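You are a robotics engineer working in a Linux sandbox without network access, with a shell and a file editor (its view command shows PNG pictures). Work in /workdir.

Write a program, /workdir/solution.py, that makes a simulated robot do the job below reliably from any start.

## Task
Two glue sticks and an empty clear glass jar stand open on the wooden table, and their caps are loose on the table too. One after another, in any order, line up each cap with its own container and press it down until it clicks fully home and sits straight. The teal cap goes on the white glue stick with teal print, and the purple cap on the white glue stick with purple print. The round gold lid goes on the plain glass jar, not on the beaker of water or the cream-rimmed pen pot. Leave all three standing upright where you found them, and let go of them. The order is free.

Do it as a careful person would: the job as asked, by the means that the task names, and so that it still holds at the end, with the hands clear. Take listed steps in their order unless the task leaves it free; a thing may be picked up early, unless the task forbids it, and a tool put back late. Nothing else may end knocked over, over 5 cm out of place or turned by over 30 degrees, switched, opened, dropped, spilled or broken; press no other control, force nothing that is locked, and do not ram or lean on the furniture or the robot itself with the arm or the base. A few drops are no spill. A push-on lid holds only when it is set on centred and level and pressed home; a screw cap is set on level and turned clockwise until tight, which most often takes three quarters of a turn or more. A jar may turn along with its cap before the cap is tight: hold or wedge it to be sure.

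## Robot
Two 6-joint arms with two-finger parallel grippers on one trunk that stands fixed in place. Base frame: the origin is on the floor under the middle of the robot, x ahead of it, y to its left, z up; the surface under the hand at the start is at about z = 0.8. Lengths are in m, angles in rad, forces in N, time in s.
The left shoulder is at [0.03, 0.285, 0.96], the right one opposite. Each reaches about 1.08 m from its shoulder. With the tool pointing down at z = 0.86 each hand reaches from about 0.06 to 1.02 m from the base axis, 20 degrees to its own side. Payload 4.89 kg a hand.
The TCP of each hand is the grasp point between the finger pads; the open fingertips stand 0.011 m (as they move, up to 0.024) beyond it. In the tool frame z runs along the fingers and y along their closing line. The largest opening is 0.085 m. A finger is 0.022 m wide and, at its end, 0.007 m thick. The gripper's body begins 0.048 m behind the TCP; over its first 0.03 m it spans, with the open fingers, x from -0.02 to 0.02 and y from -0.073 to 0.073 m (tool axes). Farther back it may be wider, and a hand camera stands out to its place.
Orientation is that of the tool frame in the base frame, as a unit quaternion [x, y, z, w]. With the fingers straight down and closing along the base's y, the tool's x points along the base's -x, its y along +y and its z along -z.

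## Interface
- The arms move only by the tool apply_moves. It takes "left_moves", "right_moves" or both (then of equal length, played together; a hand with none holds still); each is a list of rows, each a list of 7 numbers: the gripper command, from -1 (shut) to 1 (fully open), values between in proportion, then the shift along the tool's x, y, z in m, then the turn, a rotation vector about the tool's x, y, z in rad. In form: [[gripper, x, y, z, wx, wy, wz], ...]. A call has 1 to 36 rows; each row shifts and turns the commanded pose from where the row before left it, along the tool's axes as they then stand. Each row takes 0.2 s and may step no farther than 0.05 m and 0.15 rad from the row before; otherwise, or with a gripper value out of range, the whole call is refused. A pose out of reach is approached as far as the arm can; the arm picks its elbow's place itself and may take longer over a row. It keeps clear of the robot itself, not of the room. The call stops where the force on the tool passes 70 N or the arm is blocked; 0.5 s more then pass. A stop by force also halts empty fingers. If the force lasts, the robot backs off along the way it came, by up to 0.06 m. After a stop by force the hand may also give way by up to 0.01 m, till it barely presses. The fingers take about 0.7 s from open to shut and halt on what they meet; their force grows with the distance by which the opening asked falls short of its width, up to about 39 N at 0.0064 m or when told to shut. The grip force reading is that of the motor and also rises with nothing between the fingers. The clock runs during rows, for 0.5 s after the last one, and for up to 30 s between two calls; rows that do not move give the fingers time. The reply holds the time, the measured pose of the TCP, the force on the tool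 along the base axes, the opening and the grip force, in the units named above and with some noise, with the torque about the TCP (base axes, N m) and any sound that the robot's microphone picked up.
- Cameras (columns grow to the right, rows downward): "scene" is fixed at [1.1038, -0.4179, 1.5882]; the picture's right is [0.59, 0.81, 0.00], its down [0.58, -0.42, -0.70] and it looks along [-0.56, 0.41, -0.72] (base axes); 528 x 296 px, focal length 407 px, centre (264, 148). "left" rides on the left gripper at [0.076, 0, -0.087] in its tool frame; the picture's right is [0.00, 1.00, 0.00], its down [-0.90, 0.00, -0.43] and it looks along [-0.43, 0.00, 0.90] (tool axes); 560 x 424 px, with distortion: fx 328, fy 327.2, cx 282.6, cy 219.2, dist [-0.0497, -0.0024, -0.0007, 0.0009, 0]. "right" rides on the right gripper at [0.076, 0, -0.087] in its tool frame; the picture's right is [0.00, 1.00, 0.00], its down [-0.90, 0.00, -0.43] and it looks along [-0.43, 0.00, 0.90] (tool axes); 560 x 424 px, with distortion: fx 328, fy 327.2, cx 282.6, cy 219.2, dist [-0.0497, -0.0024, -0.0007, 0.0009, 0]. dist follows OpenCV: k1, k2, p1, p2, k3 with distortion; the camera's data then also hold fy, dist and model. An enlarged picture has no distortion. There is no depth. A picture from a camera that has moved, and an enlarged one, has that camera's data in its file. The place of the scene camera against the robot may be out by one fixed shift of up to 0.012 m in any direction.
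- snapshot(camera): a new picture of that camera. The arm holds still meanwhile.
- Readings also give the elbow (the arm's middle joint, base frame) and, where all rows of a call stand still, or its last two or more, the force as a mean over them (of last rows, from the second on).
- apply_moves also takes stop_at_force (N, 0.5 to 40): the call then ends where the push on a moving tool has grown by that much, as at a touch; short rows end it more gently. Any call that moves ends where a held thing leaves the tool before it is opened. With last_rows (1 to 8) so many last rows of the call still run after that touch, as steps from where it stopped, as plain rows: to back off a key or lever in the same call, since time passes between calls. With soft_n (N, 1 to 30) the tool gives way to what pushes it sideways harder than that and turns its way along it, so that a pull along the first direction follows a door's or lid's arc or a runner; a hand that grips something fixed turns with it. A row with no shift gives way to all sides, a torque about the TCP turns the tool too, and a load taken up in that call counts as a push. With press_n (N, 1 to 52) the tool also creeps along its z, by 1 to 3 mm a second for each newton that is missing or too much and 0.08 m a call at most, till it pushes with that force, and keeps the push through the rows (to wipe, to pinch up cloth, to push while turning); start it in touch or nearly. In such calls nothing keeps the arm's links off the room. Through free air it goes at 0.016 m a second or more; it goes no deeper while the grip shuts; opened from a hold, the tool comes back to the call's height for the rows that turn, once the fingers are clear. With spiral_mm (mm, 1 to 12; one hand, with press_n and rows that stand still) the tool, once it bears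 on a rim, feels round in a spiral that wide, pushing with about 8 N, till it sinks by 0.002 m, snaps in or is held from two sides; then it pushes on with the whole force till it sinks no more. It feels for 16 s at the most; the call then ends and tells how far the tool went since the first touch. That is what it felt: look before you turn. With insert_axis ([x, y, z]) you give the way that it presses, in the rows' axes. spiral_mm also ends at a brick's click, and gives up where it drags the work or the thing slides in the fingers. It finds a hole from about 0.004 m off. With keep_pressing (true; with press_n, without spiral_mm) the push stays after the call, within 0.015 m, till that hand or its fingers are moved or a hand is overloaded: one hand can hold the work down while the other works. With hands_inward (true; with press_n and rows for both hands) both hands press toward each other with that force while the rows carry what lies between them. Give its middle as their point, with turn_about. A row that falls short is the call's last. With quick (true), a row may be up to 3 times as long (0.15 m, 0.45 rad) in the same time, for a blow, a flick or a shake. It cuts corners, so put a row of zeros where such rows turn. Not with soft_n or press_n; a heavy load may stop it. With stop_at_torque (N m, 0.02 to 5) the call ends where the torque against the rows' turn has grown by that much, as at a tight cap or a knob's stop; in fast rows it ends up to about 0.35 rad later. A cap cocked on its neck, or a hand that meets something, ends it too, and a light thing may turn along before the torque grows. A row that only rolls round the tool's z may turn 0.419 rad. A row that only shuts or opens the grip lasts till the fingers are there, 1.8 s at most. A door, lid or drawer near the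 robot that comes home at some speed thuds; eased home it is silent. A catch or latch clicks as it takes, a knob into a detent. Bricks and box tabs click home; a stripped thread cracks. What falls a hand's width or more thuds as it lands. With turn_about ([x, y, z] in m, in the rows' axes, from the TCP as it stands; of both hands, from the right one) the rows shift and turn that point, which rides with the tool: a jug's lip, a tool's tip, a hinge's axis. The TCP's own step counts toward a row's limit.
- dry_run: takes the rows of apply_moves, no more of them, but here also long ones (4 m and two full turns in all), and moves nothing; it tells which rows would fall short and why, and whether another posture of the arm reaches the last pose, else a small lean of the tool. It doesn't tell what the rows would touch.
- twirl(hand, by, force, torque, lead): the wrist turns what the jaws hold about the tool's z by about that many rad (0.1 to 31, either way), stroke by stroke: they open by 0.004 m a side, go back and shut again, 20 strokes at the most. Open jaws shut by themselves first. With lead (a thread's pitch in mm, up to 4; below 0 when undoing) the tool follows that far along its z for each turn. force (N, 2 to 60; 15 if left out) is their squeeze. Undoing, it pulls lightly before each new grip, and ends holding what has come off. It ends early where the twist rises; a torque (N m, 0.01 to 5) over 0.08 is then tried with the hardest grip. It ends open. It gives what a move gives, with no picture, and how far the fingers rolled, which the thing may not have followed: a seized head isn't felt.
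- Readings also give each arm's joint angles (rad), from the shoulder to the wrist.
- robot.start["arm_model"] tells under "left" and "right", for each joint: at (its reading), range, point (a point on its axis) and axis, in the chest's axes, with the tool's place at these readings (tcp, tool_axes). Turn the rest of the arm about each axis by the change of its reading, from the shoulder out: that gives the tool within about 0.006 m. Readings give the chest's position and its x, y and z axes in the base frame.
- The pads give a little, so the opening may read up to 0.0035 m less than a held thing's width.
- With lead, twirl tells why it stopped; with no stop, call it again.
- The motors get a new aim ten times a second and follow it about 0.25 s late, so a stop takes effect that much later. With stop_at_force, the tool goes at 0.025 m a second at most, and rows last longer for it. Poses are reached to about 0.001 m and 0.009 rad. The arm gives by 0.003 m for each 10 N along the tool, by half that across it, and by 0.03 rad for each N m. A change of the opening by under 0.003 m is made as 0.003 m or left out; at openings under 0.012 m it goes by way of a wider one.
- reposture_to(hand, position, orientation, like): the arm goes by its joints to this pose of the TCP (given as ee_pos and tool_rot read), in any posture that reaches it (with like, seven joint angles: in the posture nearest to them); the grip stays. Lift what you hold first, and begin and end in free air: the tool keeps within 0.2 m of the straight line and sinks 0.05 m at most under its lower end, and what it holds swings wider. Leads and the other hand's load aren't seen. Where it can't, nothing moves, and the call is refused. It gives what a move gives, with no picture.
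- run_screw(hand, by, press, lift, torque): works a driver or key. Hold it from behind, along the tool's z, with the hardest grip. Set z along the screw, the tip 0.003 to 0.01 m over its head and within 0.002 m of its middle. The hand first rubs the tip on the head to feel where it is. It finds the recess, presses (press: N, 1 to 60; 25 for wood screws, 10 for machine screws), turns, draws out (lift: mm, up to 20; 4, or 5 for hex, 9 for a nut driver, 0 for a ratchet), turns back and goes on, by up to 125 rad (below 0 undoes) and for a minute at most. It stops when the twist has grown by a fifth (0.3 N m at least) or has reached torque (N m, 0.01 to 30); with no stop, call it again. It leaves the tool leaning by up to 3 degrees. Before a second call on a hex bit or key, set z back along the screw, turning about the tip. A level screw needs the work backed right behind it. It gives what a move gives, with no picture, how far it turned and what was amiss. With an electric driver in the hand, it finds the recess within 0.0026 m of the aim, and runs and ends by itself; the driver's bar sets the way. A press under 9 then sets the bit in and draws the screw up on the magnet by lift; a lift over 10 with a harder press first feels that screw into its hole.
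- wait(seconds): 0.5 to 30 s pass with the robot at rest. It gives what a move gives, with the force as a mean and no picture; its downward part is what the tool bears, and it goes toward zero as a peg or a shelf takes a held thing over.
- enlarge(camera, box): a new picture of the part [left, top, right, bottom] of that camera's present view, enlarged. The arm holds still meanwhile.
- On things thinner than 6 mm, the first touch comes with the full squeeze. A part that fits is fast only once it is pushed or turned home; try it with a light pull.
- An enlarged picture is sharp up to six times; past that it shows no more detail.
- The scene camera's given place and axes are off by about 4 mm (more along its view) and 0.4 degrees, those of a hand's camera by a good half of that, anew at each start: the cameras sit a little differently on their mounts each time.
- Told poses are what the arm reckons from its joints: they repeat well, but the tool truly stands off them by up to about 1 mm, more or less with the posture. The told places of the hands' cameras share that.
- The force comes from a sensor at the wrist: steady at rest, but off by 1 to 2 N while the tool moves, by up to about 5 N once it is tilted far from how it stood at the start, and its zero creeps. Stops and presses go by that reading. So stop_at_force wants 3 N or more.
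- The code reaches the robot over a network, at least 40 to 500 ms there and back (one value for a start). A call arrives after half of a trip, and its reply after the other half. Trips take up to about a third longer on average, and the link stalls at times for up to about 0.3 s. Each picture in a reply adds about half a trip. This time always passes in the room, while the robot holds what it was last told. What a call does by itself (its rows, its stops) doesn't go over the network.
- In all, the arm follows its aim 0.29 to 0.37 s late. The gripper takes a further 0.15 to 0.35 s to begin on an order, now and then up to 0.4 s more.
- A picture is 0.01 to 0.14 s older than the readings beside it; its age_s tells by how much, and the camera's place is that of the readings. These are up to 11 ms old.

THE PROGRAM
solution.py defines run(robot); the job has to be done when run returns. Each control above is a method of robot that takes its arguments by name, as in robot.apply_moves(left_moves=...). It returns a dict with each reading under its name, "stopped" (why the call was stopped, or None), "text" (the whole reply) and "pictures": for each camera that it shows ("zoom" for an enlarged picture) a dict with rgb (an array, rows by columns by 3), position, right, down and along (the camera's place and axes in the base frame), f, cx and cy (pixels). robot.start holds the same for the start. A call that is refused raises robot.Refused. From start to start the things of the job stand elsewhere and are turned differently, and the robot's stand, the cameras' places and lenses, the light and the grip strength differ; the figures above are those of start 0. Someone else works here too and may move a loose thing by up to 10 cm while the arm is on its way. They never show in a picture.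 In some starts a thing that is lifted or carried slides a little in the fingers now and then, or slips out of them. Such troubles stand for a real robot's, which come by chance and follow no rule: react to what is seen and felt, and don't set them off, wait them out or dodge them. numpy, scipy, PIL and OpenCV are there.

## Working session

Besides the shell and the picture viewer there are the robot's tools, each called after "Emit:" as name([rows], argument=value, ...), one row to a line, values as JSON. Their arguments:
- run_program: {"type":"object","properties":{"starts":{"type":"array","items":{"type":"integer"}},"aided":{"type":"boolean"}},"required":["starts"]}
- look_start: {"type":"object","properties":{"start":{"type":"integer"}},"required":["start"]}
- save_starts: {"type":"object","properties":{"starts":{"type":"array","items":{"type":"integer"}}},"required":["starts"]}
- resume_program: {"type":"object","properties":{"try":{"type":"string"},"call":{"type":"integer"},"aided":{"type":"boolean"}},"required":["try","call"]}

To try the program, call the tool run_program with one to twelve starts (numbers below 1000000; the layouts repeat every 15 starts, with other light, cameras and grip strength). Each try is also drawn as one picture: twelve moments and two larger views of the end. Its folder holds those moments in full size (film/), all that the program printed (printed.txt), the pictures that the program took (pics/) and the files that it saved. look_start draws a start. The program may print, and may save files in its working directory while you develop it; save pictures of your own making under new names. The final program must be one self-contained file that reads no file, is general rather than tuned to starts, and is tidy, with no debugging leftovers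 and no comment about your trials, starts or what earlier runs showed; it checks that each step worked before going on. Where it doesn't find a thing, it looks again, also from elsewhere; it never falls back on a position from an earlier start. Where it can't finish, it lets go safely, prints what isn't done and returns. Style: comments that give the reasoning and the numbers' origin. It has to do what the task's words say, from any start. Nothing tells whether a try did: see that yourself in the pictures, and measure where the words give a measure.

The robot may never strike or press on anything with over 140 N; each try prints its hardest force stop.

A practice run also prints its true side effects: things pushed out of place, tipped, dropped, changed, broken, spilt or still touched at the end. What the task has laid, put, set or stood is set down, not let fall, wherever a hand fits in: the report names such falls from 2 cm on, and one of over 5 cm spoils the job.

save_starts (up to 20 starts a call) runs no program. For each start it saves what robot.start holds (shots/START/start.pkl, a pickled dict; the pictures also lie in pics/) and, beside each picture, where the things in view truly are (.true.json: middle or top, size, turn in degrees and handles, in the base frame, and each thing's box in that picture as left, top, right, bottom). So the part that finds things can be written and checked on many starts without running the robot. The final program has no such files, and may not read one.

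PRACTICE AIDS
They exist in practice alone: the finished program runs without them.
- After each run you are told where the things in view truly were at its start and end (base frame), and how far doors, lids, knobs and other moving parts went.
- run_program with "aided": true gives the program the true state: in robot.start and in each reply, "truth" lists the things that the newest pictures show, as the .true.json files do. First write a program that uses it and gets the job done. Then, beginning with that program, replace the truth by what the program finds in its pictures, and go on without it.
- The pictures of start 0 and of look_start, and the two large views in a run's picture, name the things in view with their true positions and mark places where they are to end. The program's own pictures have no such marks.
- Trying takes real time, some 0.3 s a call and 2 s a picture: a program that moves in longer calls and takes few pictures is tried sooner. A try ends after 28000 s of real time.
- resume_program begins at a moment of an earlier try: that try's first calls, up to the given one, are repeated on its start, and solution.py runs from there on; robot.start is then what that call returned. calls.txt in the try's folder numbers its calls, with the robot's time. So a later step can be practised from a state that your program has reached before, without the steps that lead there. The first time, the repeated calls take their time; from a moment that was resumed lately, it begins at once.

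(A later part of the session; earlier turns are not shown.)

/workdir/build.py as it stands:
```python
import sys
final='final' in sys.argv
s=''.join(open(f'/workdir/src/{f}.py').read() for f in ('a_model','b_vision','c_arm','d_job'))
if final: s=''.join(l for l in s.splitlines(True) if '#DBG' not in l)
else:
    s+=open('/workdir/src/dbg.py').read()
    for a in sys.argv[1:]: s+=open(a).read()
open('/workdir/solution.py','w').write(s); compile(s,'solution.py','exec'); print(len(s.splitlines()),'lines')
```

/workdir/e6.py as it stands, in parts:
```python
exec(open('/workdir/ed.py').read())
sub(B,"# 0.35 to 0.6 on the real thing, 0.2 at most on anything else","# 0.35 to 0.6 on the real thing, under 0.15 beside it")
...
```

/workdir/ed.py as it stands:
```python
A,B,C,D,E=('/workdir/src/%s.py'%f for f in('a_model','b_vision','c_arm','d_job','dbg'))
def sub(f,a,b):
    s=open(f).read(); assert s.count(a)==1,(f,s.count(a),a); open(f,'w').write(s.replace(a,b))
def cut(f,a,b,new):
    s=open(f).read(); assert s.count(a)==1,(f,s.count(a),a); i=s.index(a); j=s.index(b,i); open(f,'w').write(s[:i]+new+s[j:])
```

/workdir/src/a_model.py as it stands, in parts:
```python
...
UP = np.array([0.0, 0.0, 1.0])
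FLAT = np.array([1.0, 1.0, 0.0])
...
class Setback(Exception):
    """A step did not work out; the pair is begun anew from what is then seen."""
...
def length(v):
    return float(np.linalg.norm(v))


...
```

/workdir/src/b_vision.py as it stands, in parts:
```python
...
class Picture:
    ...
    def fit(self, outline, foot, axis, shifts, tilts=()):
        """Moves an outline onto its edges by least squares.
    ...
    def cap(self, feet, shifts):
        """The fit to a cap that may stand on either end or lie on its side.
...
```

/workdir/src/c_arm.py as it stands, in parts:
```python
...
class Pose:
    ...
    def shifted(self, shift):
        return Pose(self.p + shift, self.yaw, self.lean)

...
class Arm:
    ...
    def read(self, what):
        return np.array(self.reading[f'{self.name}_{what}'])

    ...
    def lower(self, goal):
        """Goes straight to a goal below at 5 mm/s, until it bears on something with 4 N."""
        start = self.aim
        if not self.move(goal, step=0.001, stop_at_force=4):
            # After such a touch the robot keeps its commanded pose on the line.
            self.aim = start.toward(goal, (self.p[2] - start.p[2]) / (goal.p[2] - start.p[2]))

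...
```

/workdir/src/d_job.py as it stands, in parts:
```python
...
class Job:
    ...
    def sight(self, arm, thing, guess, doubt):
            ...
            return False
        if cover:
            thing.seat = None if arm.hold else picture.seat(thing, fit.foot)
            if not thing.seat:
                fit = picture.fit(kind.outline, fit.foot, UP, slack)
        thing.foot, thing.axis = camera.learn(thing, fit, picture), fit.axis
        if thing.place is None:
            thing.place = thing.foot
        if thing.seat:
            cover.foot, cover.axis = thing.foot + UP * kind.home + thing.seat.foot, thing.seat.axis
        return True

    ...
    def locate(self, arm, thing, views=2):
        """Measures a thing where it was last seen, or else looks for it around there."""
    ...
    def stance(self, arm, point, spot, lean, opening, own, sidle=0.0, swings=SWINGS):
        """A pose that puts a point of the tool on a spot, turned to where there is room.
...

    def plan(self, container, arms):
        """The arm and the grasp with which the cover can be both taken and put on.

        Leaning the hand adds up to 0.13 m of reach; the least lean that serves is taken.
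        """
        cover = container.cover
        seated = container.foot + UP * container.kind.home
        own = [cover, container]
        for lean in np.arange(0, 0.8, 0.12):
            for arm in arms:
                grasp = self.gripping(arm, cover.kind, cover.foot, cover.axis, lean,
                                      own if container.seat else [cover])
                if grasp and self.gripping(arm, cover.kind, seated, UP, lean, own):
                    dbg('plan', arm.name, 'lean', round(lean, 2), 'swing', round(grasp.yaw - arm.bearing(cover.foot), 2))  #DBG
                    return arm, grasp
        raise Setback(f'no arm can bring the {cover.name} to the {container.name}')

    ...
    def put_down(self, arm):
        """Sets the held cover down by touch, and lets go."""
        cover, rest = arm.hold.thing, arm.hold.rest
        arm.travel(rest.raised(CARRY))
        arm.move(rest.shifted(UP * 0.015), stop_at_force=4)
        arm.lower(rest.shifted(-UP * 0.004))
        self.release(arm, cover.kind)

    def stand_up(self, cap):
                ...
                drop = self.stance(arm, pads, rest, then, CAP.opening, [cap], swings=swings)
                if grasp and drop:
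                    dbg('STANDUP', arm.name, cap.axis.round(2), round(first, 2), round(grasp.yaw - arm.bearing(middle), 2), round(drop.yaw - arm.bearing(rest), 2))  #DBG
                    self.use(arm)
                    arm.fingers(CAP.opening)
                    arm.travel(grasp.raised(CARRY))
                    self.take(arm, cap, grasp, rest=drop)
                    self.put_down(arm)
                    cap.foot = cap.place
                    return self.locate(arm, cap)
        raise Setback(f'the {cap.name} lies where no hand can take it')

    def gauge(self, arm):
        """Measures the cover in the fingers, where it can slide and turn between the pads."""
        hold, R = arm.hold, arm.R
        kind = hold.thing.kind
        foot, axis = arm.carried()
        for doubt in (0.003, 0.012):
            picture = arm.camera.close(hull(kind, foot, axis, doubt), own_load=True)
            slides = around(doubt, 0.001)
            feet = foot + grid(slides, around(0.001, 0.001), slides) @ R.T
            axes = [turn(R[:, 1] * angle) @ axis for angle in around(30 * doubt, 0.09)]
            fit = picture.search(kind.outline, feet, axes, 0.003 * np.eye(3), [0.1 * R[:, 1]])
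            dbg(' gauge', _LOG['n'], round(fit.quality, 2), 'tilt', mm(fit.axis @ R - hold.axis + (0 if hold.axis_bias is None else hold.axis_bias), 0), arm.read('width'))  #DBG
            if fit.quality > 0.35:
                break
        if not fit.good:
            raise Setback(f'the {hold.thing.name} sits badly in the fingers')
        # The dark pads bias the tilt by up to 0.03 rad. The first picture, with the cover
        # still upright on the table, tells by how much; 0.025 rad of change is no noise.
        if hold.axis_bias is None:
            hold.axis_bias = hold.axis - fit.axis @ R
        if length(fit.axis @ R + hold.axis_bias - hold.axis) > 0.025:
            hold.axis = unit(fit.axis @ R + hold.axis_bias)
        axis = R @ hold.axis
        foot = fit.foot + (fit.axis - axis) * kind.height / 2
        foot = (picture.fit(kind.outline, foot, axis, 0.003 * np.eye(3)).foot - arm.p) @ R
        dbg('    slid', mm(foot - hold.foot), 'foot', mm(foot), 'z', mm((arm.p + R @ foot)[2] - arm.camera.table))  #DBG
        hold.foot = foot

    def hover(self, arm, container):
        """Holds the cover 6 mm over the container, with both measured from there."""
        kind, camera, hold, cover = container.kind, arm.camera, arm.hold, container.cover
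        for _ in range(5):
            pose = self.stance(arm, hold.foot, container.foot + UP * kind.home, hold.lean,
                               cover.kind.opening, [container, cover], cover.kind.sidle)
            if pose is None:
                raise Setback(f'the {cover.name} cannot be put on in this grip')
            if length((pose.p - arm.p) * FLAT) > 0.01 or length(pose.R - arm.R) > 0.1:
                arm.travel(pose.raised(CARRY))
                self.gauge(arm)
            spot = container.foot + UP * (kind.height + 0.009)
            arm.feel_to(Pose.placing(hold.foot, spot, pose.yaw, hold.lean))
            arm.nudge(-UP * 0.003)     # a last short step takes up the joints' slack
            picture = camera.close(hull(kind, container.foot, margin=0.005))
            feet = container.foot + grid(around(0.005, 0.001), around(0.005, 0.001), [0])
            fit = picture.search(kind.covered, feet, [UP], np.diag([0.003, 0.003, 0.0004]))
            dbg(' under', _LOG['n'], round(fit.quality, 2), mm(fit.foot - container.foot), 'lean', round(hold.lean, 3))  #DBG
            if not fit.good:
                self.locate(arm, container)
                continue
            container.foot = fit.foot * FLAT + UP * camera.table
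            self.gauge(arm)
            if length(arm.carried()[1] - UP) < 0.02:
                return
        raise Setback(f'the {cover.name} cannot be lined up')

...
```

```bash
cd /workdir && awk -F'[][]' '$2>=348 && $2<=424' runs/021_start20/log.txt | grep -v -E "learn|mount|green" | cut -c1-120; echo; awk -F'[][]' '$2>=329 && $2<=376' runs/021_start11/log.txt | grep -v -E "learn|mount|green|STOP" | cut -c1-120
```

```text
[348] grip 0.0843 29.7 [-1.47  1.4  -0.73]
[348]       TRUTH button jar (0.769, -0.062, 0.853) 1
[348]       TRUTH lid (0.774, -0.055, 0.914) 21
[348]  gauge 58 0.18 tilt [20.  0.  4.] 0.0843
[348]  gauge 59 0.39 tilt [146.   0.  42.] 0.0843
[348]     slid [-9.4   0.12 -2.48] foot [-13.21   0.12  20.1 ] z 101.99
[354]       TRUTH button jar (0.77, -0.062, 0.852) 0
[354]       TRUTH lid (0.766, -0.063, 0.963) 2
[354]  gauge 60 0.46 tilt [20.  0.  8.] 0.0843
[354]     slid [-0.13  0.32 -0.4 ] foot [-13.34   0.44  19.7 ] z 150.44
[359]       TRUTH lid (0.766, -0.063, 0.922) 2
[359]  under 61 0.13 [-1. -5.  0.] lean -0.356
[364]       TRUTH lid (0.756, -0.061, 1.034) 37
[364]  sight right jar 62 0.47 [769.31 -61.37 801.25] [0. 0. 1.]
[368]       TRUTH lid (0.763, -0.07, 1.034) 38
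[368]  sight right jar 63 0.47 [769.46 -61.88 801.3 ] [0. 0. 1.]
[373]       TRUTH lid (0.768, -0.06, 0.964) 2
[373]  gauge 64 0.47 tilt [15.  0.  6.] 0.0843
[373]     slid [ 0.1  -0.47  0.22] foot [-13.24  -0.03  19.92] z 150.67
[378]       TRUTH lid (0.768, -0.06, 0.922) 2
[378]  under 65 0.0 [-2.  0.  0.] lean -0.356
[383]       TRUTH lid (0.757, -0.058, 1.034) 38
[383]  sight right jar 66 0.47 [769.56 -61.58 800.88] [0. 0. 1.]
[387]  sight right jar 67 0.47 [769.32 -61.99 801.26] [0. 0. 1.]
[392]       TRUTH lid (0.767, -0.06, 0.964) 2
[392]  gauge 68 0.48 tilt [18. -0.  7.] 0.0843
[392]     slid [-0.37  0.16 -0.13] foot [-13.61   0.13  19.79] z 150.44
[396]       TRUTH lid (0.767, -0.06, 0.923) 2
[396]  under 69 0.07 [-1. -5.  0.] lean -0.356
[401]       TRUTH lid (0.757, -0.058, 1.035) 37
[401]  sight right jar 70 0.47 [769.16 -61.57 800.95] [0. 0. 1.]
[406]  sight right jar 71 0.47 [769.37 -61.96 801.05] [0. 0. 1.]
[410]       TRUTH lid (0.767, -0.061, 0.964) 2
[410]  gauge 72 0.48 tilt [20. -0.  7.] 0.084
[410]     slid [ 0.52  0.18 -0.02] foot [-13.09   0.31  19.76] z 151.14
[414] SHORT [-2.78  1.2  -0.15] 0.018382832089032925
[417]       TRUTH lid (0.77, -0.062, 0.923) 2
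[417]  under 73 0.36 [-0.08 -0.28 -0.  ] lean -0.356
[417]  gauge 74 0.36 tilt [17.  0.  6.] 0.084
[417]     slid [-0.39 -0.37  0.25] foot [-13.48  -0.05  20.02] z 109.75
[423]   STOP stopped in row 16 (right hand): the force on the tool changed by as much as was asked; the commanded pose n
[423]   rests 95.8 [0. 0. 0.] [-0.3  0.7  2.5]

[329]    cap end 0.03 face 0.89 lying 0.18
[329]  sight right teal cap 52 0.55 [621.58 -55.53 799.7 ] [0. 0. 1.]
[329] plan right lean 0.0 swing 0.25
[339]    cap end 0.04 face 0.86 lying 0.13
[339]  sight right teal cap 54 0.52 [622.03 -55.89 800.03] [0. 0. 1.]
[345] grip 0.0249 39.0 [1.24 0.73 0.18]
[345]       TRUTH glue stick cap (0.622, -0.056, 0.818) 0
[345]  gauge 55 0.45 tilt [-27.   0.   1.] 0.0249
[345]     slid [-0.26 -0.11  0.24] foot [ 1.31 -0.11 32.11] z -0.28
[351]       TRUTH glue stick cap (0.761, -0.151, 0.96) 0
[351]  gauge 56 0.41 tilt [-3. -0.  0.] 0.0249
[351]     slid [-0.24  0.76 -0.14] foot [ 1.07  0.65 31.97] z 142.76
[356]       TRUTH glue stick cap (0.762, -0.151, 0.911) 0
[356]  under 57 0.53 [-0.37 -0.41 -0.47] lean 0.006
[356]  gauge 58 0.39 tilt [-2. -0.  0.] 0.0249
[356]     slid [ 0.36 -0.38  0.1 ] foot [ 1.43  0.27 32.07] z 93.46
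[361]   rests 81.6 [0. 0. 0.] [-0.5  0.   0.8]
[366]       TRUTH glue stick cap (0.761, -0.152, 0.911) 0
[366]  under 59 0.54 [ 0.07  0.43 -0.42] lean 0.006
[366]  gauge 60 0.4 tilt [-1. -0.  0.] 0.0249
[366]     slid [-0.29 -0.04 -0.2 ] foot [ 1.13  0.23 31.87] z 93.66
[375]   rests 63.2 [0. 0. 0.] [-0.6  0.3  0.7]
```

```bash
cd /workdir && cat > e7.py <<'EOF'
exec(open('/workdir/ed.py').read())
sub(D,"""            if not fit.good:
                self.locate(arm, container)
                continue
""","""            if not fit.good:
                self.locate(arm, container)
                if length((container.foot - spot) * FLAT) < 0.003:
                    raise Setback(f'the {cover.name} hides the {container.name} in this grip')
                continue
""")
sub(D,"""        hold.foot = foot

""","""        hold.foot = foot
        hold.rest = self.holding(arm, hold.thing.place, [hold.thing]) or hold.rest

""")
sub(D,"""            pose = self.stance(arm, hold.foot, container.foot + UP * kind.home, hold.lean,
                               cover.kind.opening, [container, cover], cover.kind.sidle)
""","""            pose = self.holding(arm, container.foot + UP * kind.home, [container, cover])
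""")
sub(D,"    def plan(",'''    def holding(self, arm, foot, own):
        """The pose that holds the cover upright, as it sits in the fingers, with its foot there."""
        hold, kind = arm.hold, arm.hold.thing.kind
        return self.stance(arm, hold.foot, foot, hold.lean, kind.opening, own, kind.sidle)

    def plan(''')
sub(D,"""        arm.lower(rest.shifted(-UP * 0.004))
""","""        arm.lower(rest.shifted(-UP * 0.004))
        cover.foot = cover.place
""")
sub(D,"""                    cap.foot = cap.place
""","")
sub(D,"""        if thing.seat:
            cover.foot, cover.axis""","""        if thing.seat:
            cover.foot, cover.axis""")
EOF
python3 e7.py && grep -n "place" src/d_job.py && python3 build.py
```

```text
44:                for foot in likely_places(pictures, thing, xs, ys):
76:        if thing.place is None:
77:            thing.place = thing.foot
113:        for foot in likely_places(pictures, thing, xs, ys):
235:        cover.foot = cover.place
243:        is only brought back to its place. One that is left lying is laid crosswise to the
251:            rest = cap.place + UP * (CAP.height / 2 if stands else CAP.radius)
297:        hold.rest = self.holding(arm, hold.thing.place, [hold.thing]) or hold.rest
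1243 lines
```

Emit:
run_program(starts=[15,16,17,18,19,21,22,23,24,25,26,29], aided=true)

```text
start 15: the program ran to its end; ended at 360 s after 184 calls; force stops 0; side effects: none; picture: runs/022_start15/film.png
truly, at the start (base frame, m): glue stick middle [0.872, -0.08, 0.844], turned 48.0 degrees; glue stick middle [0.477, -0.325, 0.844], turned 10.0 degrees; button jar middle [0.719, -0.016, 0.852], turned 70.0 degrees; trigger middle [0.638, -0.648, 0.95], turned to -0.0 degrees (shut 0.0, open 17.0); filling cup middle [0.513, -0.562, 0.847], turned 45.0 degrees; wooden clapper middle [0.644, -0.523, 0.821], turned -42.0 degrees; glue stick cap middle [0.502, -0.177, 0.817], turned -135.0 degrees; water sprayer middle [0.63, -0.666, 0.897], turned -115.0 degrees; silicone iron rest middle [0.764, -0.445, 0.803], turned -45.0 degrees; glue stick cap middle [0.622, -0.056, 0.817], turned -135.0 degrees
truly, at the end (base frame, m): glue stick middle [0.872, -0.08, 0.844], turned 48.0 degrees; glue stick middle [0.477, -0.326, 0.844], turned 9.0 degrees; button jar middle [0.719, -0.016, 0.852], turned 70.0 degrees; glue stick cap middle [0.477, -0.326, 0.88], turned -151.0 degrees; filling cup middle [0.513, -0.562, 0.847], turned 45.0 degrees; wooden clapper middle [0.644, -0.523, 0.821], turned -42.0 degrees; trigger middle [0.638, -0.648, 0.95], turned to -0.0 degrees (shut 0.0, open 17.0); silicone iron rest middle [0.764, -0.445, 0.803], turned -45.0 degrees; water sprayer middle [0.63, -0.666, 0.897], turned -115.0 degrees; lid middle [0.719, -0.016, 0.907], turned -150.0 degrees
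truly, parts that move: trigger turns from 0 (shut) to 17 (open) degrees: -0 at the start, -0 to -0 on the way, -0 at the end; spray button slides from 0 (shut) to 5 (open) mm: -0 at the start, -0 to -0 on the way, -0 at the end; steam dial turns from 0 (shut) to 120 (open) degrees: 0 at the start, 0 to 0 on the way, 0 at the end; filler flap turns from 0 (shut) to 125 (open) degrees: 0 at the start, 0 to 0 on the way, 0 at the end; heat dial turns from 0 (shut) to 270 (open) degrees: 0 at the start, 0 to 0 on the way, 0 at the end; grey power button slides from 0 (shut) to 2 (open) mm: -0 at the start, -0 to -0 on the way, -0 at the end
The jar is shut.
The teal glue stick is shut.
The purple glue stick is shut.

start 16: the program ran to its end; ended at 347 s after 193 calls; force stops 0; side effects: none; picture: runs/022_start16/film.png
truly, at the start (base frame, m): glue stick middle [0.705, -0.211, 0.844], turned -5.0 degrees; glue stick middle [0.571, -0.338, 0.844], turned 162.0 degrees; button jar middle [0.756, 0.121, 0.852], turned -67.0 degrees; glue stick cap middle [0.573, -0.106, 0.817], turned -135.0 degrees; filling cup middle [0.583, -0.491, 0.847], turned 45.0 degrees; glue stick cap middle [0.693, 0.014, 0.817], turned -135.0 degrees; wooden clapper middle [0.714, -0.453, 0.821], turned -42.0 degrees; silicone iron rest middle [0.834, -0.375, 0.803], turned -45.0 degrees
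truly, at the end (base frame, m): glue stick middle [0.705, -0.212, 0.844], turned -5.0 degrees; glue stick middle [0.572, -0.338, 0.844], turned 162.0 degrees; button jar middle [0.756, 0.121, 0.852], turned -67.0 degrees; glue stick cap middle [0.572, -0.338, 0.88], turned -157.0 degrees; filling cup middle [0.583, -0.491, 0.847], turned 45.0 degrees; glue stick cap middle [0.705, -0.212, 0.88], turned -166.0 degrees; wooden clapper middle [0.714, -0.453, 0.821], turned -42.0 degrees; silicone iron rest middle [0.834, -0.375, 0.803], turned -45.0 degrees
truly, parts that move: spray button slides from 0 (shut) to 5 (open) mm: -0 at the start, -0 to -0 on the way, -0 at the end; filler flap turns from 0 (shut) to 125 (open) degrees: 0 at the start, 0 to 0 on the way, 0 at the end; steam dial turns from 0 (shut) to 120 (open) degrees: 0 at the start, 0 to 0 on the way, 0 at the end; trigger turns from 0 (shut) to 17 (open) degrees: -0 at the start, -0 to -0 on the way, -0 at the end; heat dial turns from 0 (shut) to 270 (open) degrees: 0 at the start, 0 to 0 on the way, 0 at the end
The jar is shut.
The teal glue stick is shut.
The purple glue stick is shut.

start 17: the program ran to its end; ended at 350 s after 199 calls; force stops 0; side effects: none; picture: runs/022_start17/film.png
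truly, at the start (base frame, m): glue stick middle [0.646, -0.074, 0.844], turned 129.0 degrees; glue stick middle [0.605, -0.15, 0.844], turned 28.0 degrees; button jar middle [0.777, 0.046, 0.852], turned -177.0 degrees; glue stick cap middle [0.537, -0.141, 0.817], turned -135.0 degrees; glue stick cap middle [0.658, -0.021, 0.817], turned -135.0 degrees; wooden clapper middle [0.679, -0.488, 0.821], turned -42.0 degrees; filling cup middle [0.548, -0.527, 0.847], turned 45.0 degrees; silicone iron rest middle [0.799, -0.41, 0.803], turned -45.0 degrees; trigger middle [0.674, -0.613, 0.95], turned to -0.0 degrees (shut 0.0, open 17.0); lid middle [0.926, 0.163, 0.813], turned -135.0 degrees; water sprayer middle [0.665, -0.631, 0.897], turned -115.0 degrees
truly, at the end (base frame, m): glue stick middle [0.646, -0.074, 0.844], turned 129.0 degrees; glue stick middle [0.605, -0.15, 0.844], turned 28.0 degrees; button jar middle [0.777, 0.046, 0.852], turned -177.0 degrees; glue stick cap middle [0.605, -0.15, 0.88], turned -139.0 degrees; glue stick cap middle [0.646, -0.074, 0.88], turned -9.0 degrees; lid middle [0.777, 0.046, 0.907], turned -146.0 degrees; wooden clapper middle [0.679, -0.488, 0.821], turned -42.0 degrees; silicone iron rest middle [0.799, -0.41, 0.803], turned -45.0 degrees; filling cup middle [0.548, -0.527, 0.847], turned 45.0 degrees
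truly, parts that move: trigger turns from 0 (shut) to 17 (open) degrees: -0 at the start, -0 to -0 on the way, -0 at the end; spray button slides from 0 (shut) to 5 (open) mm: -0 at the start, -0 to -0 on the way, -0 at the end; filler flap turns from 0 (shut) to 125 (open) degrees: 0 at the start, 0 to 0 on the way, 0 at the end; steam dial turns from 0 (shut) to 120 (open) degrees: 0 at the start, 0 to 0 on the way, 0 at the end; heat dial turns from 0 (shut) to 270 (open) degrees: 0 at the start, 0 to 0 on the way, 0 at the end
The jar is shut.
The teal glue stick is shut.
The purple glue stick is shut.

start 18: the program ran to its end; ended at 318 s after 177 calls; force stops 0; side effects: none; picture: runs/022_start18/film.png
truly, at the start (base frame, m): glue stick middle [0.865, 0.021, 0.844], turned 144.0 degrees; glue stick middle [0.612, -0.218, 0.844], turned 107.0 degrees; button jar middle [0.744, 0.153, 0.852], turned -6.0 degrees; glue stick cap middle [0.537, -0.071, 0.817], turned -135.0 degrees; glue stick cap middle [0.658, 0.049, 0.817], turned -135.0 degrees; filling cup middle [0.548, -0.456, 0.847], turned 45.0 degrees; wooden clapper middle [0.679, -0.417, 0.821], turned -42.0 degrees; trigger middle [0.674, -0.542, 0.95], turned to -0.0 degrees (shut 0.0, open 17.0); silicone iron rest middle [0.799, -0.339, 0.803], turned -45.0 degrees
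truly, at the end (base frame, m): glue stick middle [0.865, 0.021, 0.844], turned 144.0 degrees; glue stick middle [0.612, -0.218, 0.844], turned 107.0 degrees; button jar middle [0.744, 0.153, 0.852], turned -6.0 degrees; glue stick cap middle [0.612, -0.218, 0.88], turned -152.0 degrees; wooden clapper middle [0.679, -0.417, 0.821], turned -42.0 degrees; filling cup middle [0.548, -0.456, 0.847], turned 45.0 degrees; trigger middle [0.674, -0.542, 0.95], turned to -0.0 degrees (shut 0.0, open 17.0); silicone iron rest middle [0.799, -0.339, 0.803], turned -45.0 degrees; water sprayer middle [0.665, -0.56, 0.897], turned -115.0 degrees; glue stick cap middle [0.865, 0.021, 0.88], turned -130.0 degrees; lid middle [0.744, 0.153, 0.907], turned -144.0 degrees
truly, parts that move: trigger turns from 0 (shut) to 17 (open) degrees: -0 at the start, -0 to -0 on the way, -0 at the end; spray button slides from 0 (shut) to 5 (open) mm: -0 at the start, -0 to -0 on the way, -0 at the end; steam dial turns from 0 (shut) to 120 (open) degrees: 0 at the start, 0 to 0 on the way, 0 at the end; heat dial turns from 0 (shut) to 270 (open) degrees: 0 at the start, 0 to 0 on the way, 0 at the end; filler flap turns from 0 (shut) to 125 (open) degrees: 0 at the start, 0 to 0 on the way, 0 at the end; grey power button slides from 0 (shut) to 2 (open) mm: -0 at the start, -0 to -0 on the way, -0 at the end
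The jar is shut.
The teal glue stick is shut.
The purple glue stick is shut.

start 19: the program ran to its end; ended at 338 s after 186 calls; force stops 0; side effects: none; picture: runs/022_start19/film.png
truly, at the start (base frame, m): glue stick middle [0.651, -0.101, 0.844], turned 100.0 degrees; glue stick middle [0.574, -0.295, 0.844], turned -92.0 degrees; button jar middle [0.749, 0.083, 0.852], turned -123.0 degrees; filling cup middle [0.548, -0.527, 0.847], turned 45.0 degrees; glue stick cap middle [0.537, -0.141, 0.817], turned -135.0 degrees; trigger middle [0.674, -0.613, 0.95], turned to -0.0 degrees (shut 0.0, open 17.0); wooden clapper middle [0.679, -0.488, 0.821], turned -42.0 degrees; glue stick cap middle [0.658, -0.021, 0.817], turned -135.0 degrees; water sprayer middle [0.665, -0.631, 0.897], turned -115.0 degrees; silicone iron rest middle [0.799, -0.41, 0.803], turned -45.0 degrees
truly, at the end (base frame, m): glue stick middle [0.651, -0.101, 0.844], turned 100.0 degrees; glue stick middle [0.573, -0.295, 0.844], turned -92.0 degrees; button jar middle [0.749, 0.083, 0.852], turned -123.0 degrees; glue stick cap middle [0.573, -0.295, 0.88], turned -152.0 degrees; glue stick cap middle [0.651, -0.101, 0.88], turned -155.0 degrees; filling cup middle [0.548, -0.527, 0.847], turned 45.0 degrees; wooden clapper middle [0.679, -0.488, 0.821], turned -42.0 degrees; trigger middle [0.674, -0.613, 0.95], turned to -0.0 degrees (shut 0.0, open 17.0); silicone iron rest middle [0.799, -0.41, 0.803], turned -45.0 degrees; water sprayer middle [0.665, -0.631, 0.897], turned -115.0 degrees
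truly, parts that move: trigger turns from 0 (shut) to 17 (open) degrees: -0 at the start, -0 to -0 on the way, -0 at the end; spray button slides from 0 (shut) to 5 (open) mm: -0 at the start, -0 to -0 on the way, -0 at the end; steam dial turns from 0 (shut) to 120 (open) degrees: 0 at the start, 0 to 0 on the way, 0 at the end; heat dial turns from 0 (shut) to 270 (open) degrees: 0 at the start, 0 to 0 on the way, 0 at the end; filler flap turns from 0 (shut) to 125 (open) degrees: 0 at the start, 0 to 0 on the way, 0 at the end; grey power button slides from 0 (shut) to 2 (open) mm: -0 at the start, -0 to -0 on the way, -0 at the end
The jar is shut.
The teal glue stick is shut.
The purple glue stick is shut.

start 21: the program ran to its end; ended at 388 s after 182 calls; force stops 0; side effects: none; picture: runs/022_start21/film.png
truly, at the start (base frame, m): glue stick middle [0.875, -0.025, 0.844], turned -169.0 degrees; glue stick middle [0.603, -0.252, 0.844], turned 167.0 degrees; button jar middle [0.827, 0.115, 0.852], turned 101.0 degrees; glue stick cap middle [0.573, -0.106, 0.817], turned -135.0 degrees; filling cup middle [0.583, -0.491, 0.847], turned 45.0 degrees; wooden clapper middle [0.714, -0.452, 0.821], turned -42.0 degrees; trigger middle [0.709, -0.578, 0.95], turned to -0.0 degrees (shut 0.0, open 17.0); glue stick cap middle [0.693, 0.014, 0.817], turned -135.0 degrees; silicone iron rest middle [0.834, -0.375, 0.803], turned -45.0 degrees; water sprayer middle [0.701, -0.596, 0.897], turned -115.0 degrees
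truly, at the end (base frame, m): glue stick middle [0.876, -0.025, 0.844], turned -169.0 degrees; glue stick middle [0.602, -0.251, 0.844], turned 167.0 degrees; button jar middle [0.827, 0.115, 0.852], turned 101.0 degrees; glue stick cap middle [0.602, -0.251, 0.88], turned -149.0 degrees; filling cup middle [0.583, -0.491, 0.847], turned 45.0 degrees; wooden clapper middle [0.714, -0.452, 0.821], turned -42.0 degrees; trigger middle [0.709, -0.578, 0.95], turned to -0.0 degrees (shut 0.0, open 17.0); silicone iron rest middle [0.834, -0.375, 0.803], turned -45.0 degrees; water sprayer middle [0.701, -0.596, 0.897], turned -115.0 degrees; glue stick cap middle [0.876, -0.025, 0.88], turned -142.0 degrees
truly, parts that move: trigger turns from 0 (shut) to 17 (open) degrees: -0 at the start, -0 to -0 on the way, -0 at the end; spray button slides from 0 (shut) to 5 (open) mm: -0 at the start, -0 to -0 on the way, -0 at the end; filler flap turns from 0 (shut) to 125 (open) degrees: 0 at the start, 0 to 0 on the way, 0 at the end; steam dial turns from 0 (shut) to 120 (open) degrees: 0 at the start, 0 to 0 on the way, 0 at the end; heat dial turns from 0 (shut) to 270 (open) degrees: 0 at the start, 0 to 0 on the way, 0 at the end
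The jar is shut.
The teal glue stick is shut.
The purple glue stick is shut.

start 22: the program ran to its end; ended at 367 s after 201 calls; force stops 0; side effects: none; picture: runs/022_start22/film.png
truly, at the start (base frame, m): glue stick middle [0.936, -0.041, 0.844], turned 132.0 degrees; glue stick middle [0.604, -0.349, 0.844], turned 131.0 degrees; button jar middle [0.857, 0.058, 0.852], turned -59.0 degrees; trigger middle [0.709, -0.648, 0.95], turned to -0.0 degrees (shut 0.0, open 17.0); filling cup middle [0.583, -0.562, 0.847], turned 45.0 degrees; wooden clapper middle [0.714, -0.523, 0.821], turned -42.0 degrees; water sprayer middle [0.701, -0.666, 0.897], turned -115.0 degrees; silicone iron rest middle [0.834, -0.445, 0.803], turned -45.0 degrees; glue stick cap middle [0.573, -0.177, 0.817], turned -135.0 degrees; glue stick cap middle [0.693, -0.056, 0.817], turned -135.0 degrees
truly, at the end (base frame, m): glue stick middle [0.936, -0.041, 0.844], turned 132.0 degrees; glue stick middle [0.604, -0.349, 0.844], turned 131.0 degrees; button jar middle [0.857, 0.058, 0.852], turned -59.0 degrees; glue stick cap middle [0.604, -0.349, 0.88], turned -152.0 degrees; filling cup middle [0.583, -0.562, 0.847], turned 45.0 degrees; wooden clapper middle [0.714, -0.523, 0.821], turned -42.0 degrees; trigger middle [0.709, -0.648, 0.95], turned to -0.0 degrees (shut 0.0, open 17.0); silicone iron rest middle [0.834, -0.445, 0.803], turned -45.0 degrees; water sprayer middle [0.701, -0.666, 0.897], turned -115.0 degrees
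truly, parts that move: trigger turns from 0 (shut) to 17 (open) degrees: -0 at the start, -0 to -0 on the way, -0 at the end; spray button slides from 0 (shut) to 5 (open) mm: -0 at the start, -0 to -0 on the way, -0 at the end; steam dial turns from 0 (shut) to 120 (open) degrees: 0 at the start, 0 to 0 on the way, 0 at the end; filler flap turns from 0 (shut) to 125 (open) degrees: 0 at the start, 0 to 0 on the way, 0 at the end; heat dial turns from 0 (shut) to 270 (open) degrees: 0 at the start, 0 to 0 on the way, 0 at the end
The jar is shut.
The teal glue stick is shut.
The purple glue stick is shut.

start 23: the program ran to its end; ended at 340 s after 187 calls; force stops 0; side effects: none; picture: runs/022_start23/film.png
truly, at the start (base frame, m): glue stick middle [0.73, -0.178, 0.844], turned 89.0 degrees; glue stick middle [0.42, -0.288, 0.844], turned 173.0 degrees; button jar middle [0.827, 0.058, 0.852], turned 148.0 degrees; wooden clapper middle [0.679, -0.488, 0.821], turned -42.0 degrees; silicone iron rest middle [0.799, -0.41, 0.803], turned -45.0 degrees; glue stick cap middle [0.658, -0.021, 0.817], turned -135.0 degrees; filling cup middle [0.548, -0.527, 0.847], turned 45.0 degrees; glue stick cap middle [0.537, -0.141, 0.817], turned -135.0 degrees; water sprayer middle [0.665, -0.631, 0.897], turned -115.0 degrees; filler flap middle [1.045, -0.143, 0.914], turned to 0.0 degrees (shut 0.0, open 125.0)
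truly, at the end (base frame, m): glue stick middle [0.73, -0.178, 0.844], turned 89.0 degrees; glue stick middle [0.42, -0.288, 0.844], turned 173.0 degrees; button jar middle [0.827, 0.058, 0.852], turned 148.0 degrees; glue stick cap middle [0.42, -0.288, 0.88], turned -145.0 degrees; filling cup middle [0.548, -0.527, 0.847], turned 45.0 degrees; glue stick cap middle [0.73, -0.178, 0.88], turned -149.0 degrees; wooden clapper middle [0.679, -0.488, 0.821], turned -42.0 degrees; water sprayer middle [0.665, -0.631, 0.897], turned -115.0 degrees
truly, parts that move: filler flap turns from 0 (shut) to 125 (open) degrees: 0 at the start, 0 to 0 on the way, 0 at the end; spray button slides from 0 (shut) to 5 (open) mm: -0 at the start, -0 to -0 on the way, -0 at the end; steam dial turns from 0 (shut) to 120 (open) degrees: 0 at the start, 0 to 0 on the way, 0 at the end; heat dial turns from 0 (shut) to 270 (open) degrees: 0 at the start, 0 to 0 on the way, 0 at the end
The jar is shut.
The teal glue stick is shut.
The purple glue stick is shut.

start 24: the program ran to its end; ended at 332 s after 185 calls; force stops 0; side effects: none; picture: runs/022_start24/film.png
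truly, at the start (base frame, m): glue stick middle [0.742, 0.035, 0.844], turned 2.0 degrees; glue stick middle [0.588, -0.332, 0.844], turned 76.0 degrees; button jar middle [0.736, -0.148, 0.852], turned -109.0 degrees; glue stick cap middle [0.658, -0.092, 0.817], turned -135.0 degrees; glue stick cap middle [0.537, -0.212, 0.817], turned -135.0 degrees; filling cup middle [0.548, -0.598, 0.847], turned 45.0 degrees; wooden clapper middle [0.679, -0.559, 0.821], turned -42.0 degrees; trigger middle [0.674, -0.684, 0.95], turned to -0.0 degrees (shut 0.0, open 17.0); silicone iron rest middle [0.799, -0.481, 0.803], turned -45.0 degrees
truly, at the end (base frame, m): glue stick middle [0.742, 0.034, 0.844], turned 2.0 degrees; glue stick middle [0.588, -0.332, 0.844], turned 76.0 degrees; button jar middle [0.736, -0.148, 0.852], turned -109.0 degrees; glue stick cap middle [0.588, -0.332, 0.88], turned -149.0 degrees; lid middle [0.736, -0.148, 0.907], turned -154.0 degrees; filling cup middle [0.548, -0.598, 0.847], turned 45.0 degrees; wooden clapper middle [0.679, -0.559, 0.821], turned -42.0 degrees; silicone iron rest middle [0.799, -0.481, 0.803], turned -45.0 degrees; trigger middle [0.674, -0.684, 0.95], turned to -0.0 degrees (shut 0.0, open 17.0); water sprayer middle [0.665, -0.702, 0.897], turned -115.0 degrees
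truly, parts that move: trigger turns from 0 (shut) to 17 (open) degrees: -0 at the start, -0 to -0 on the way, -0 at the end; spray button slides from 0 (shut) to 5 (open) mm: -0 at the start, -0 to -0 on the way, -0 at the end; filler flap turns from 0 (shut) to 125 (open) degrees: 0 at the start, 0 to 0 on the way, 0 at the end; steam dial turns from 0 (shut) to 120 (open) degrees: 0 at the start, 0 to 0 on the way, 0 at the end; heat dial turns from 0 (shut) to 270 (open) degrees: 0 at the start, 0 to 0 on the way, 0 at the end
The jar is shut.
The teal glue stick is shut.
The purple glue stick is shut.

start 25: the program ran to its end; ended at 362 s after 179 calls; force stops 0; side effects: none; picture: runs/022_start25/film.png
truly, at the start (base frame, m): glue stick middle [0.583, -0.078, 0.844], turned -162.0 degrees; glue stick middle [0.548, -0.233, 0.844], turned -119.0 degrees; button jar middle [0.836, 0.093, 0.852], turned -115.0 degrees; glue stick cap middle [0.537, -0.141, 0.817], turned -135.0 degrees; glue stick cap middle [0.658, -0.021, 0.817], turned -135.0 degrees; filling cup middle [0.548, -0.527, 0.847], turned 45.0 degrees; wooden clapper middle [0.679, -0.488, 0.821], turned -42.0 degrees; trigger middle [0.674, -0.613, 0.95], turned to -0.0 degrees (shut 0.0, open 17.0)
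truly, at the end (base frame, m): glue stick middle [0.583, -0.079, 0.844], turned -162.0 degrees; glue stick middle [0.548, -0.233, 0.844], turned -119.0 degrees; button jar middle [0.836, 0.093, 0.852], turned -115.0 degrees; glue stick cap middle [0.548, -0.233, 0.88], turned -159.0 degrees; glue stick cap middle [0.583, -0.079, 0.88], turned -122.0 degrees; filling cup middle [0.548, -0.527, 0.847], turned 45.0 degrees; wooden clapper middle [0.679, -0.488, 0.821], turned -42.0 degrees; silicone iron rest middle [0.799, -0.41, 0.803], turned -45.0 degrees; trigger middle [0.674, -0.613, 0.95], turned to -0.0 degrees (shut 0.0, open 17.0); water sprayer middle [0.665, -0.631, 0.897], turned -115.0 degrees
truly, parts that move: trigger turns from 0 (shut) to 17 (open) degrees: -0 at the start, -0 to -0 on the way, -0 at the end; spray button slides from 0 (shut) to 5 (open) mm: -0 at the start, -0 to -0 on the way, -0 at the end; steam dial turns from 0 (shut) to 120 (open) degrees: 0 at the start, 0 to 0 on the way, 0 at the end; filler flap turns from 0 (shut) to 125 (open) degrees: 0 at the start, 0 to 0 on the way, 0 at the end; heat dial turns from 0 (shut) to 270 (open) degrees: 0 at the start, 0 to 0 on the way, 0 at the end
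The jar is shut.
The teal glue stick is shut.
The purple glue stick is shut.

start 26: the program ran to its end; ended at 386 s after 188 calls; force stops 0; side effects: none; picture: runs/022_start26/film.png
truly, at the start (base frame, m): glue stick middle [0.76, -0.152, 0.844], turned -107.0 degrees; glue stick middle [0.562, -0.061, 0.844], turned -81.0 degrees; button jar middle [0.743, -0.057, 0.852], turned 36.0 degrees; glue stick cap middle [0.502, -0.177, 0.817], turned -135.0 degrees; wooden clapper middle [0.644, -0.523, 0.821], turned -42.0 degrees; silicone iron rest middle [0.764, -0.445, 0.803], turned -45.0 degrees; trigger middle [0.638, -0.648, 0.95], turned to -0.0 degrees (shut 0.0, open 17.0); filling cup middle [0.513, -0.562, 0.847], turned 45.0 degrees; glue stick cap middle [0.622, -0.056, 0.817], turned -135.0 degrees; lid middle [0.891, 0.127, 0.813], turned -135.0 degrees; water sprayer middle [0.63, -0.666, 0.897], turned -115.0 degrees
truly, at the end (base frame, m): glue stick middle [0.76, -0.152, 0.844], turned -107.0 degrees; glue stick middle [0.562, -0.062, 0.844], turned -81.0 degrees; button jar middle [0.743, -0.057, 0.852], turned 36.0 degrees; glue stick cap middle [0.562, -0.062, 0.88], turned -128.0 degrees; lid middle [0.743, -0.057, 0.907], turned -150.0 degrees; glue stick cap middle [0.76, -0.152, 0.88], turned -90.0 degrees
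truly, parts that move: trigger turns from 0 (shut) to 17 (open) degrees: -0 at the start, -0 to -0 on the way, -0 at the end; spray button slides from 0 (shut) to 5 (open) mm: -0 at the start, -0 to -0 on the way, -0 at the end; steam dial turns from 0 (shut) to 120 (open) degrees: 0 at the start, 0 to 0 on the way, 0 at the end; filler flap turns from 0 (shut) to 125 (open) degrees: 0 at the start, 0 to 0 on the way, 0 at the end; heat dial turns from 0 (shut) to 270 (open) degrees: 0 at the start, 0 to 0 on the way, 0 at the end; grey power button slides from 0 (shut) to 2 (open) mm: -0 at the start, -0 to -0 on the way, -0 at the end
The jar is shut.
The teal glue stick is shut.
The purple glue stick is shut.

start 29: the program ran to its end; ended at 387 s after 208 calls; force stops 0; side effects: none; picture: runs/022_start29/film.png
truly, at the start (base frame, m): glue stick middle [0.541, 0.016, 0.844], turned -31.0 degrees; glue stick middle [0.482, -0.349, 0.844], turned 90.0 degrees; button jar middle [0.675, -0.087, 0.852], turned -127.0 degrees; glue stick cap middle [0.587, -0.021, 0.817], turned -135.0 degrees; glue stick cap middle [0.467, -0.141, 0.817], turned -135.0 degrees; filling cup middle [0.477, -0.527, 0.847], turned 45.0 degrees; wooden clapper middle [0.608, -0.488, 0.821], turned -42.0 degrees; lid middle [0.856, 0.163, 0.813], turned -135.0 degrees; silicone iron rest middle [0.728, -0.41, 0.803], turned -45.0 degrees
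truly, at the end (base frame, m): glue stick middle [0.541, 0.016, 0.844], turned -31.0 degrees; glue stick middle [0.482, -0.348, 0.844], turned 90.0 degrees; button jar middle [0.675, -0.087, 0.852], turned -127.0 degrees; glue stick cap middle [0.482, -0.348, 0.88], turned -160.0 degrees; filling cup middle [0.477, -0.527, 0.847], turned 45.0 degrees; wooden clapper middle [0.608, -0.488, 0.821], turned -42.0 degrees; silicone iron rest middle [0.728, -0.41, 0.803], turned -45.0 degrees; lid middle [0.675, -0.087, 0.907], turned -167.0 degrees; glue stick cap middle [0.541, 0.016, 0.88], turned 172.0 degrees
truly, parts that move: spray button slides from 0 (shut) to 5 (open) mm: -0 at the start, -0 to -0 on the way, -0 at the end; steam dial turns from 0 (shut) to 120 (open) degrees: 0 at the start, 0 to 0 on the way, 0 at the end; filler flap turns from 0 (shut) to 125 (open) degrees: 0 at the start, 0 to 0 on the way, 0 at the end; heat dial turns from 0 (shut) to 270 (open) degrees: 0 at the start, 0 to 0 on the way, 0 at the end; grey power button slides from 0 (shut) to 2 (open) mm: -0 at the start, -0 to -0 on the way, -0 at the end
Setback: the gold lid left the fingers.
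The jar is shut.
The teal glue stick is shut.
The purple glue stick is shut.
```

```bash
cd /workdir && cat > st.py <<'EOF'
import re,glob,sys,numpy as np,collections
Q=collections.defaultdict(list)
for d in sorted(glob.glob(f'runs/{sys.argv[1]}*'),key=lambda s:int(s.split('start')[1])):
    L=open(d+'/log.txt').read()
    rests=re.findall(r'rests ([\d.]+)',L)
    fin={}
    for n,p,t in re.findall(r'TRUTH (lid|glue stick cap) \(([^)]*)\) (\d+)',L):
        p=eval(p)
        if .87<p[2]<.909: fin[n[:3],round(p[0],1),round(p[1],1)]=(p[2],t)
    slid=[np.abs(list(map(float,s.split()))).max() for s in re.findall(r'slid \[(.*?)\]',L)]
    print(d[5:],rests,'snaps',L.count('HEARD snap'),'moved',L.count('MOVED'),'setb',L.count('SETBACK'),'short',L.count('SHORT'),'maxslid',max(slid),[v for v in fin.values()])
    for m in re.finditer(r'sight \w+ (.*) \d+ (-?[\d.]+) \[',L): Q['sight '+m[1].split()[-1]].append(float(m[2]))
    for k in('under','gauge','seat1'): Q[k]+=[float(x) for x in re.findall(k+r' \d+ (-?[\d.]+)',L)]
    Q['-end']+=[-float(x) for x in re.findall(r'cap end ([\d.]+)',L)]
    for t in('teal','purple','gold'): Q['green '+t]+=[abs(float(x)) for x in re.findall('green '+t+r' (-?[\d.]+)',L) if abs(float(x))>.05]
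    Q['-green gold']+=[-float(x) for x in re.findall(r'green gold (-?[\d.]+)',L)]
    for m in re.finditer(r'places (.*?) \[\((.*?)\)',L): Q['top '+m[1]].append(float(m[2].split(',')[2]))
for k,v in Q.items(): print(k,len(v),np.sort(v)[:10])
EOF
python3 st.py 022; grep -n -B8 -A12 SETBACK runs/022_start29/log.txt | grep -v -E "learn|mount|green" | cut -c1-140
```

```text
022_start15 ['92.0', '63.9', '63.0'] snaps 3 moved 0 setb 0 short 1 maxslid 0.71 [(0.907, '0'), (0.88, '0'), (0.88, '0')]
022_start16 ['96.1', '81.8', '63.5', '63.1'] snaps 3 moved 0 setb 0 short 0 maxslid 0.66 [(0.907, '0'), (0.88, '0'), (0.88, '0')]
022_start17 ['96.9', '80.7', '81.1', '62.9', '62.3'] snaps 3 moved 0 setb 0 short 1 maxslid 0.79 [(0.907, '0'), (0.88, '0'), (0.881, '0')]
022_start18 ['96.6', '62.7', '63.9'] snaps 3 moved 0 setb 0 short 0 maxslid 0.72 [(0.907, '0'), (0.88, '0'), (0.88, '0')]
022_start19 ['96.2', '62.6', '64.6'] snaps 3 moved 0 setb 0 short 1 maxslid 0.59 [(0.907, '0'), (0.88, '0'), (0.88, '0')]
022_start21 ['96.4', '62.6', '62.7'] snaps 3 moved 0 setb 0 short 1 maxslid 0.59 [(0.907, '0'), (0.88, '0'), (0.88, '0')]
022_start22 ['96.1', '63.3', '81.1', '82.7', '62.7'] snaps 3 moved 0 setb 0 short 0 maxslid 0.65 [(0.907, '0'), (0.88, '0'), (0.88, '0')]
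022_start23 ['96.0', '62.6', '81.6', '63.2'] snaps 3 moved 0 setb 0 short 0 maxslid 0.9 [(0.907, '0'), (0.88, '0'), (0.88, '0')]
022_start24 ['95.0', '62.6', '63.2'] snaps 3 moved 0 setb 0 short 0 maxslid 0.55 [(0.907, '0'), (0.88, '0'), (0.88, '0')]
022_start25 ['96.6', '64.4', '62.4'] snaps 3 moved 0 setb 0 short 0 maxslid 1.27 [(0.907, '0'), (0.88, '0'), (0.88, '0')]
022_start26 ['96.0', '63.7', '64.1'] snaps 3 moved 0 setb 0 short 0 maxslid 0.73 [(0.907, '0'), (0.88, '0'), (0.88, '0')]
022_start29 ['96.6', '63.3', '64.7'] snaps 3 moved 0 setb 1 short 1 maxslid 2.99 [(0.907, '0'), (0.88, '0'), (0.88, '0')]
sight jar 87 [0.28 0.31 0.33 0.34 0.39 0.4  0.4  0.41 0.42 0.42]
sight lid 51 [0.46 0.46 0.47 0.47 0.48 0.48 0.48 0.49 0.49 0.49]
sight stick 164 [0.41 0.42 0.45 0.45 0.45 0.45 0.46 0.46 0.47 0.47]
sight cap 96 [0.4  0.46 0.46 0.47 0.47 0.48 0.48 0.48 0.48 0.48]
under 42 [0.42 0.43 0.44 0.44 0.45 0.45 0.45 0.45 0.46 0.46]
gauge 116 [0.34 0.35 0.37 0.38 0.39 0.4  0.4  0.4  0.4  0.4 ]
seat1 126 [0.19 0.44 0.45 0.45 0.45 0.46 0.47 0.48 0.49 0.49]
-end 96 [-0.12 -0.1  -0.09 -0.08 -0.08 -0.08 -0.07 -0.06 -0.06 -0.06]
green teal 183 [0.06 0.06 0.06 0.06 0.06 0.06 0.35 0.36 0.36 0.4 ]
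green purple 167 [0.06 0.06 0.06 0.06 0.06 0.06 0.48 0.52 0.52 0.55]
green gold 99 [0.2  0.21 0.22 0.22 0.22 0.22 0.22 0.22 0.22 0.22]
-green gold 137 [-0.28 -0.28 -0.28 -0.28 -0.27 -0.27 -0.27 -0.26 -0.26 -0.26]
top jar 12 [0.97 1.01 1.02 1.04 1.05 1.05 1.08 1.08 1.09 1.15]
top gold lid 12 [0.74 0.74 0.74 0.74 0.74 0.75 0.75 0.75 0.75 0.76]
top teal glue stick 12 [0.26 0.46 0.5  0.53 0.6  0.61 0.64 0.65 0.66 0.71]
top teal cap 12 [0.72 0.81 0.82 0.83 0.83 0.84 0.84 0.86 0.86 0.87]
top purple glue stick 12 [0.44 0.48 0.5  0.51 0.56 0.58 0.61 0.66 0.66 0.7 ]
top purple cap 12 [0.78 0.8  0.83 0.83 0.84 0.85 0.85 0.85 0.85 0.85]
74-[102] grip 0.0849 37.0 [-1.14  0.13  0.6 ]
75-[102]  gauge 15 0.47 tilt [ 7. -0.  0.] 0.0849
76-[102]     slid [-0.02  0.29 -0.5 ] foot [-1.19  0.29 23.79] z 0.51
77-[105]   HEARD thud
78-[105]   STOP stopped in row 9 (left hand): the held thing left the tool; the commanded pose is now the measured one F [-0.4  1.1 -0.4]
79:[105] SETBACK the gold lid left the fingers
80-[112]       TRUTH lid (0.855, 0.164, 0.813) 0
81-[112]  sight left teal glue stick 16 0.53 [541.75  17.24 800.21] [0. 0. 1.]
86-[114]  sight left jar 17 0.54 [675.8 -86.  801.1] [0. 0. 1.]
90-[118]  sight left jar 18 0.48 [675.89 -86.18 801.83] [0. 0. 1.]
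```

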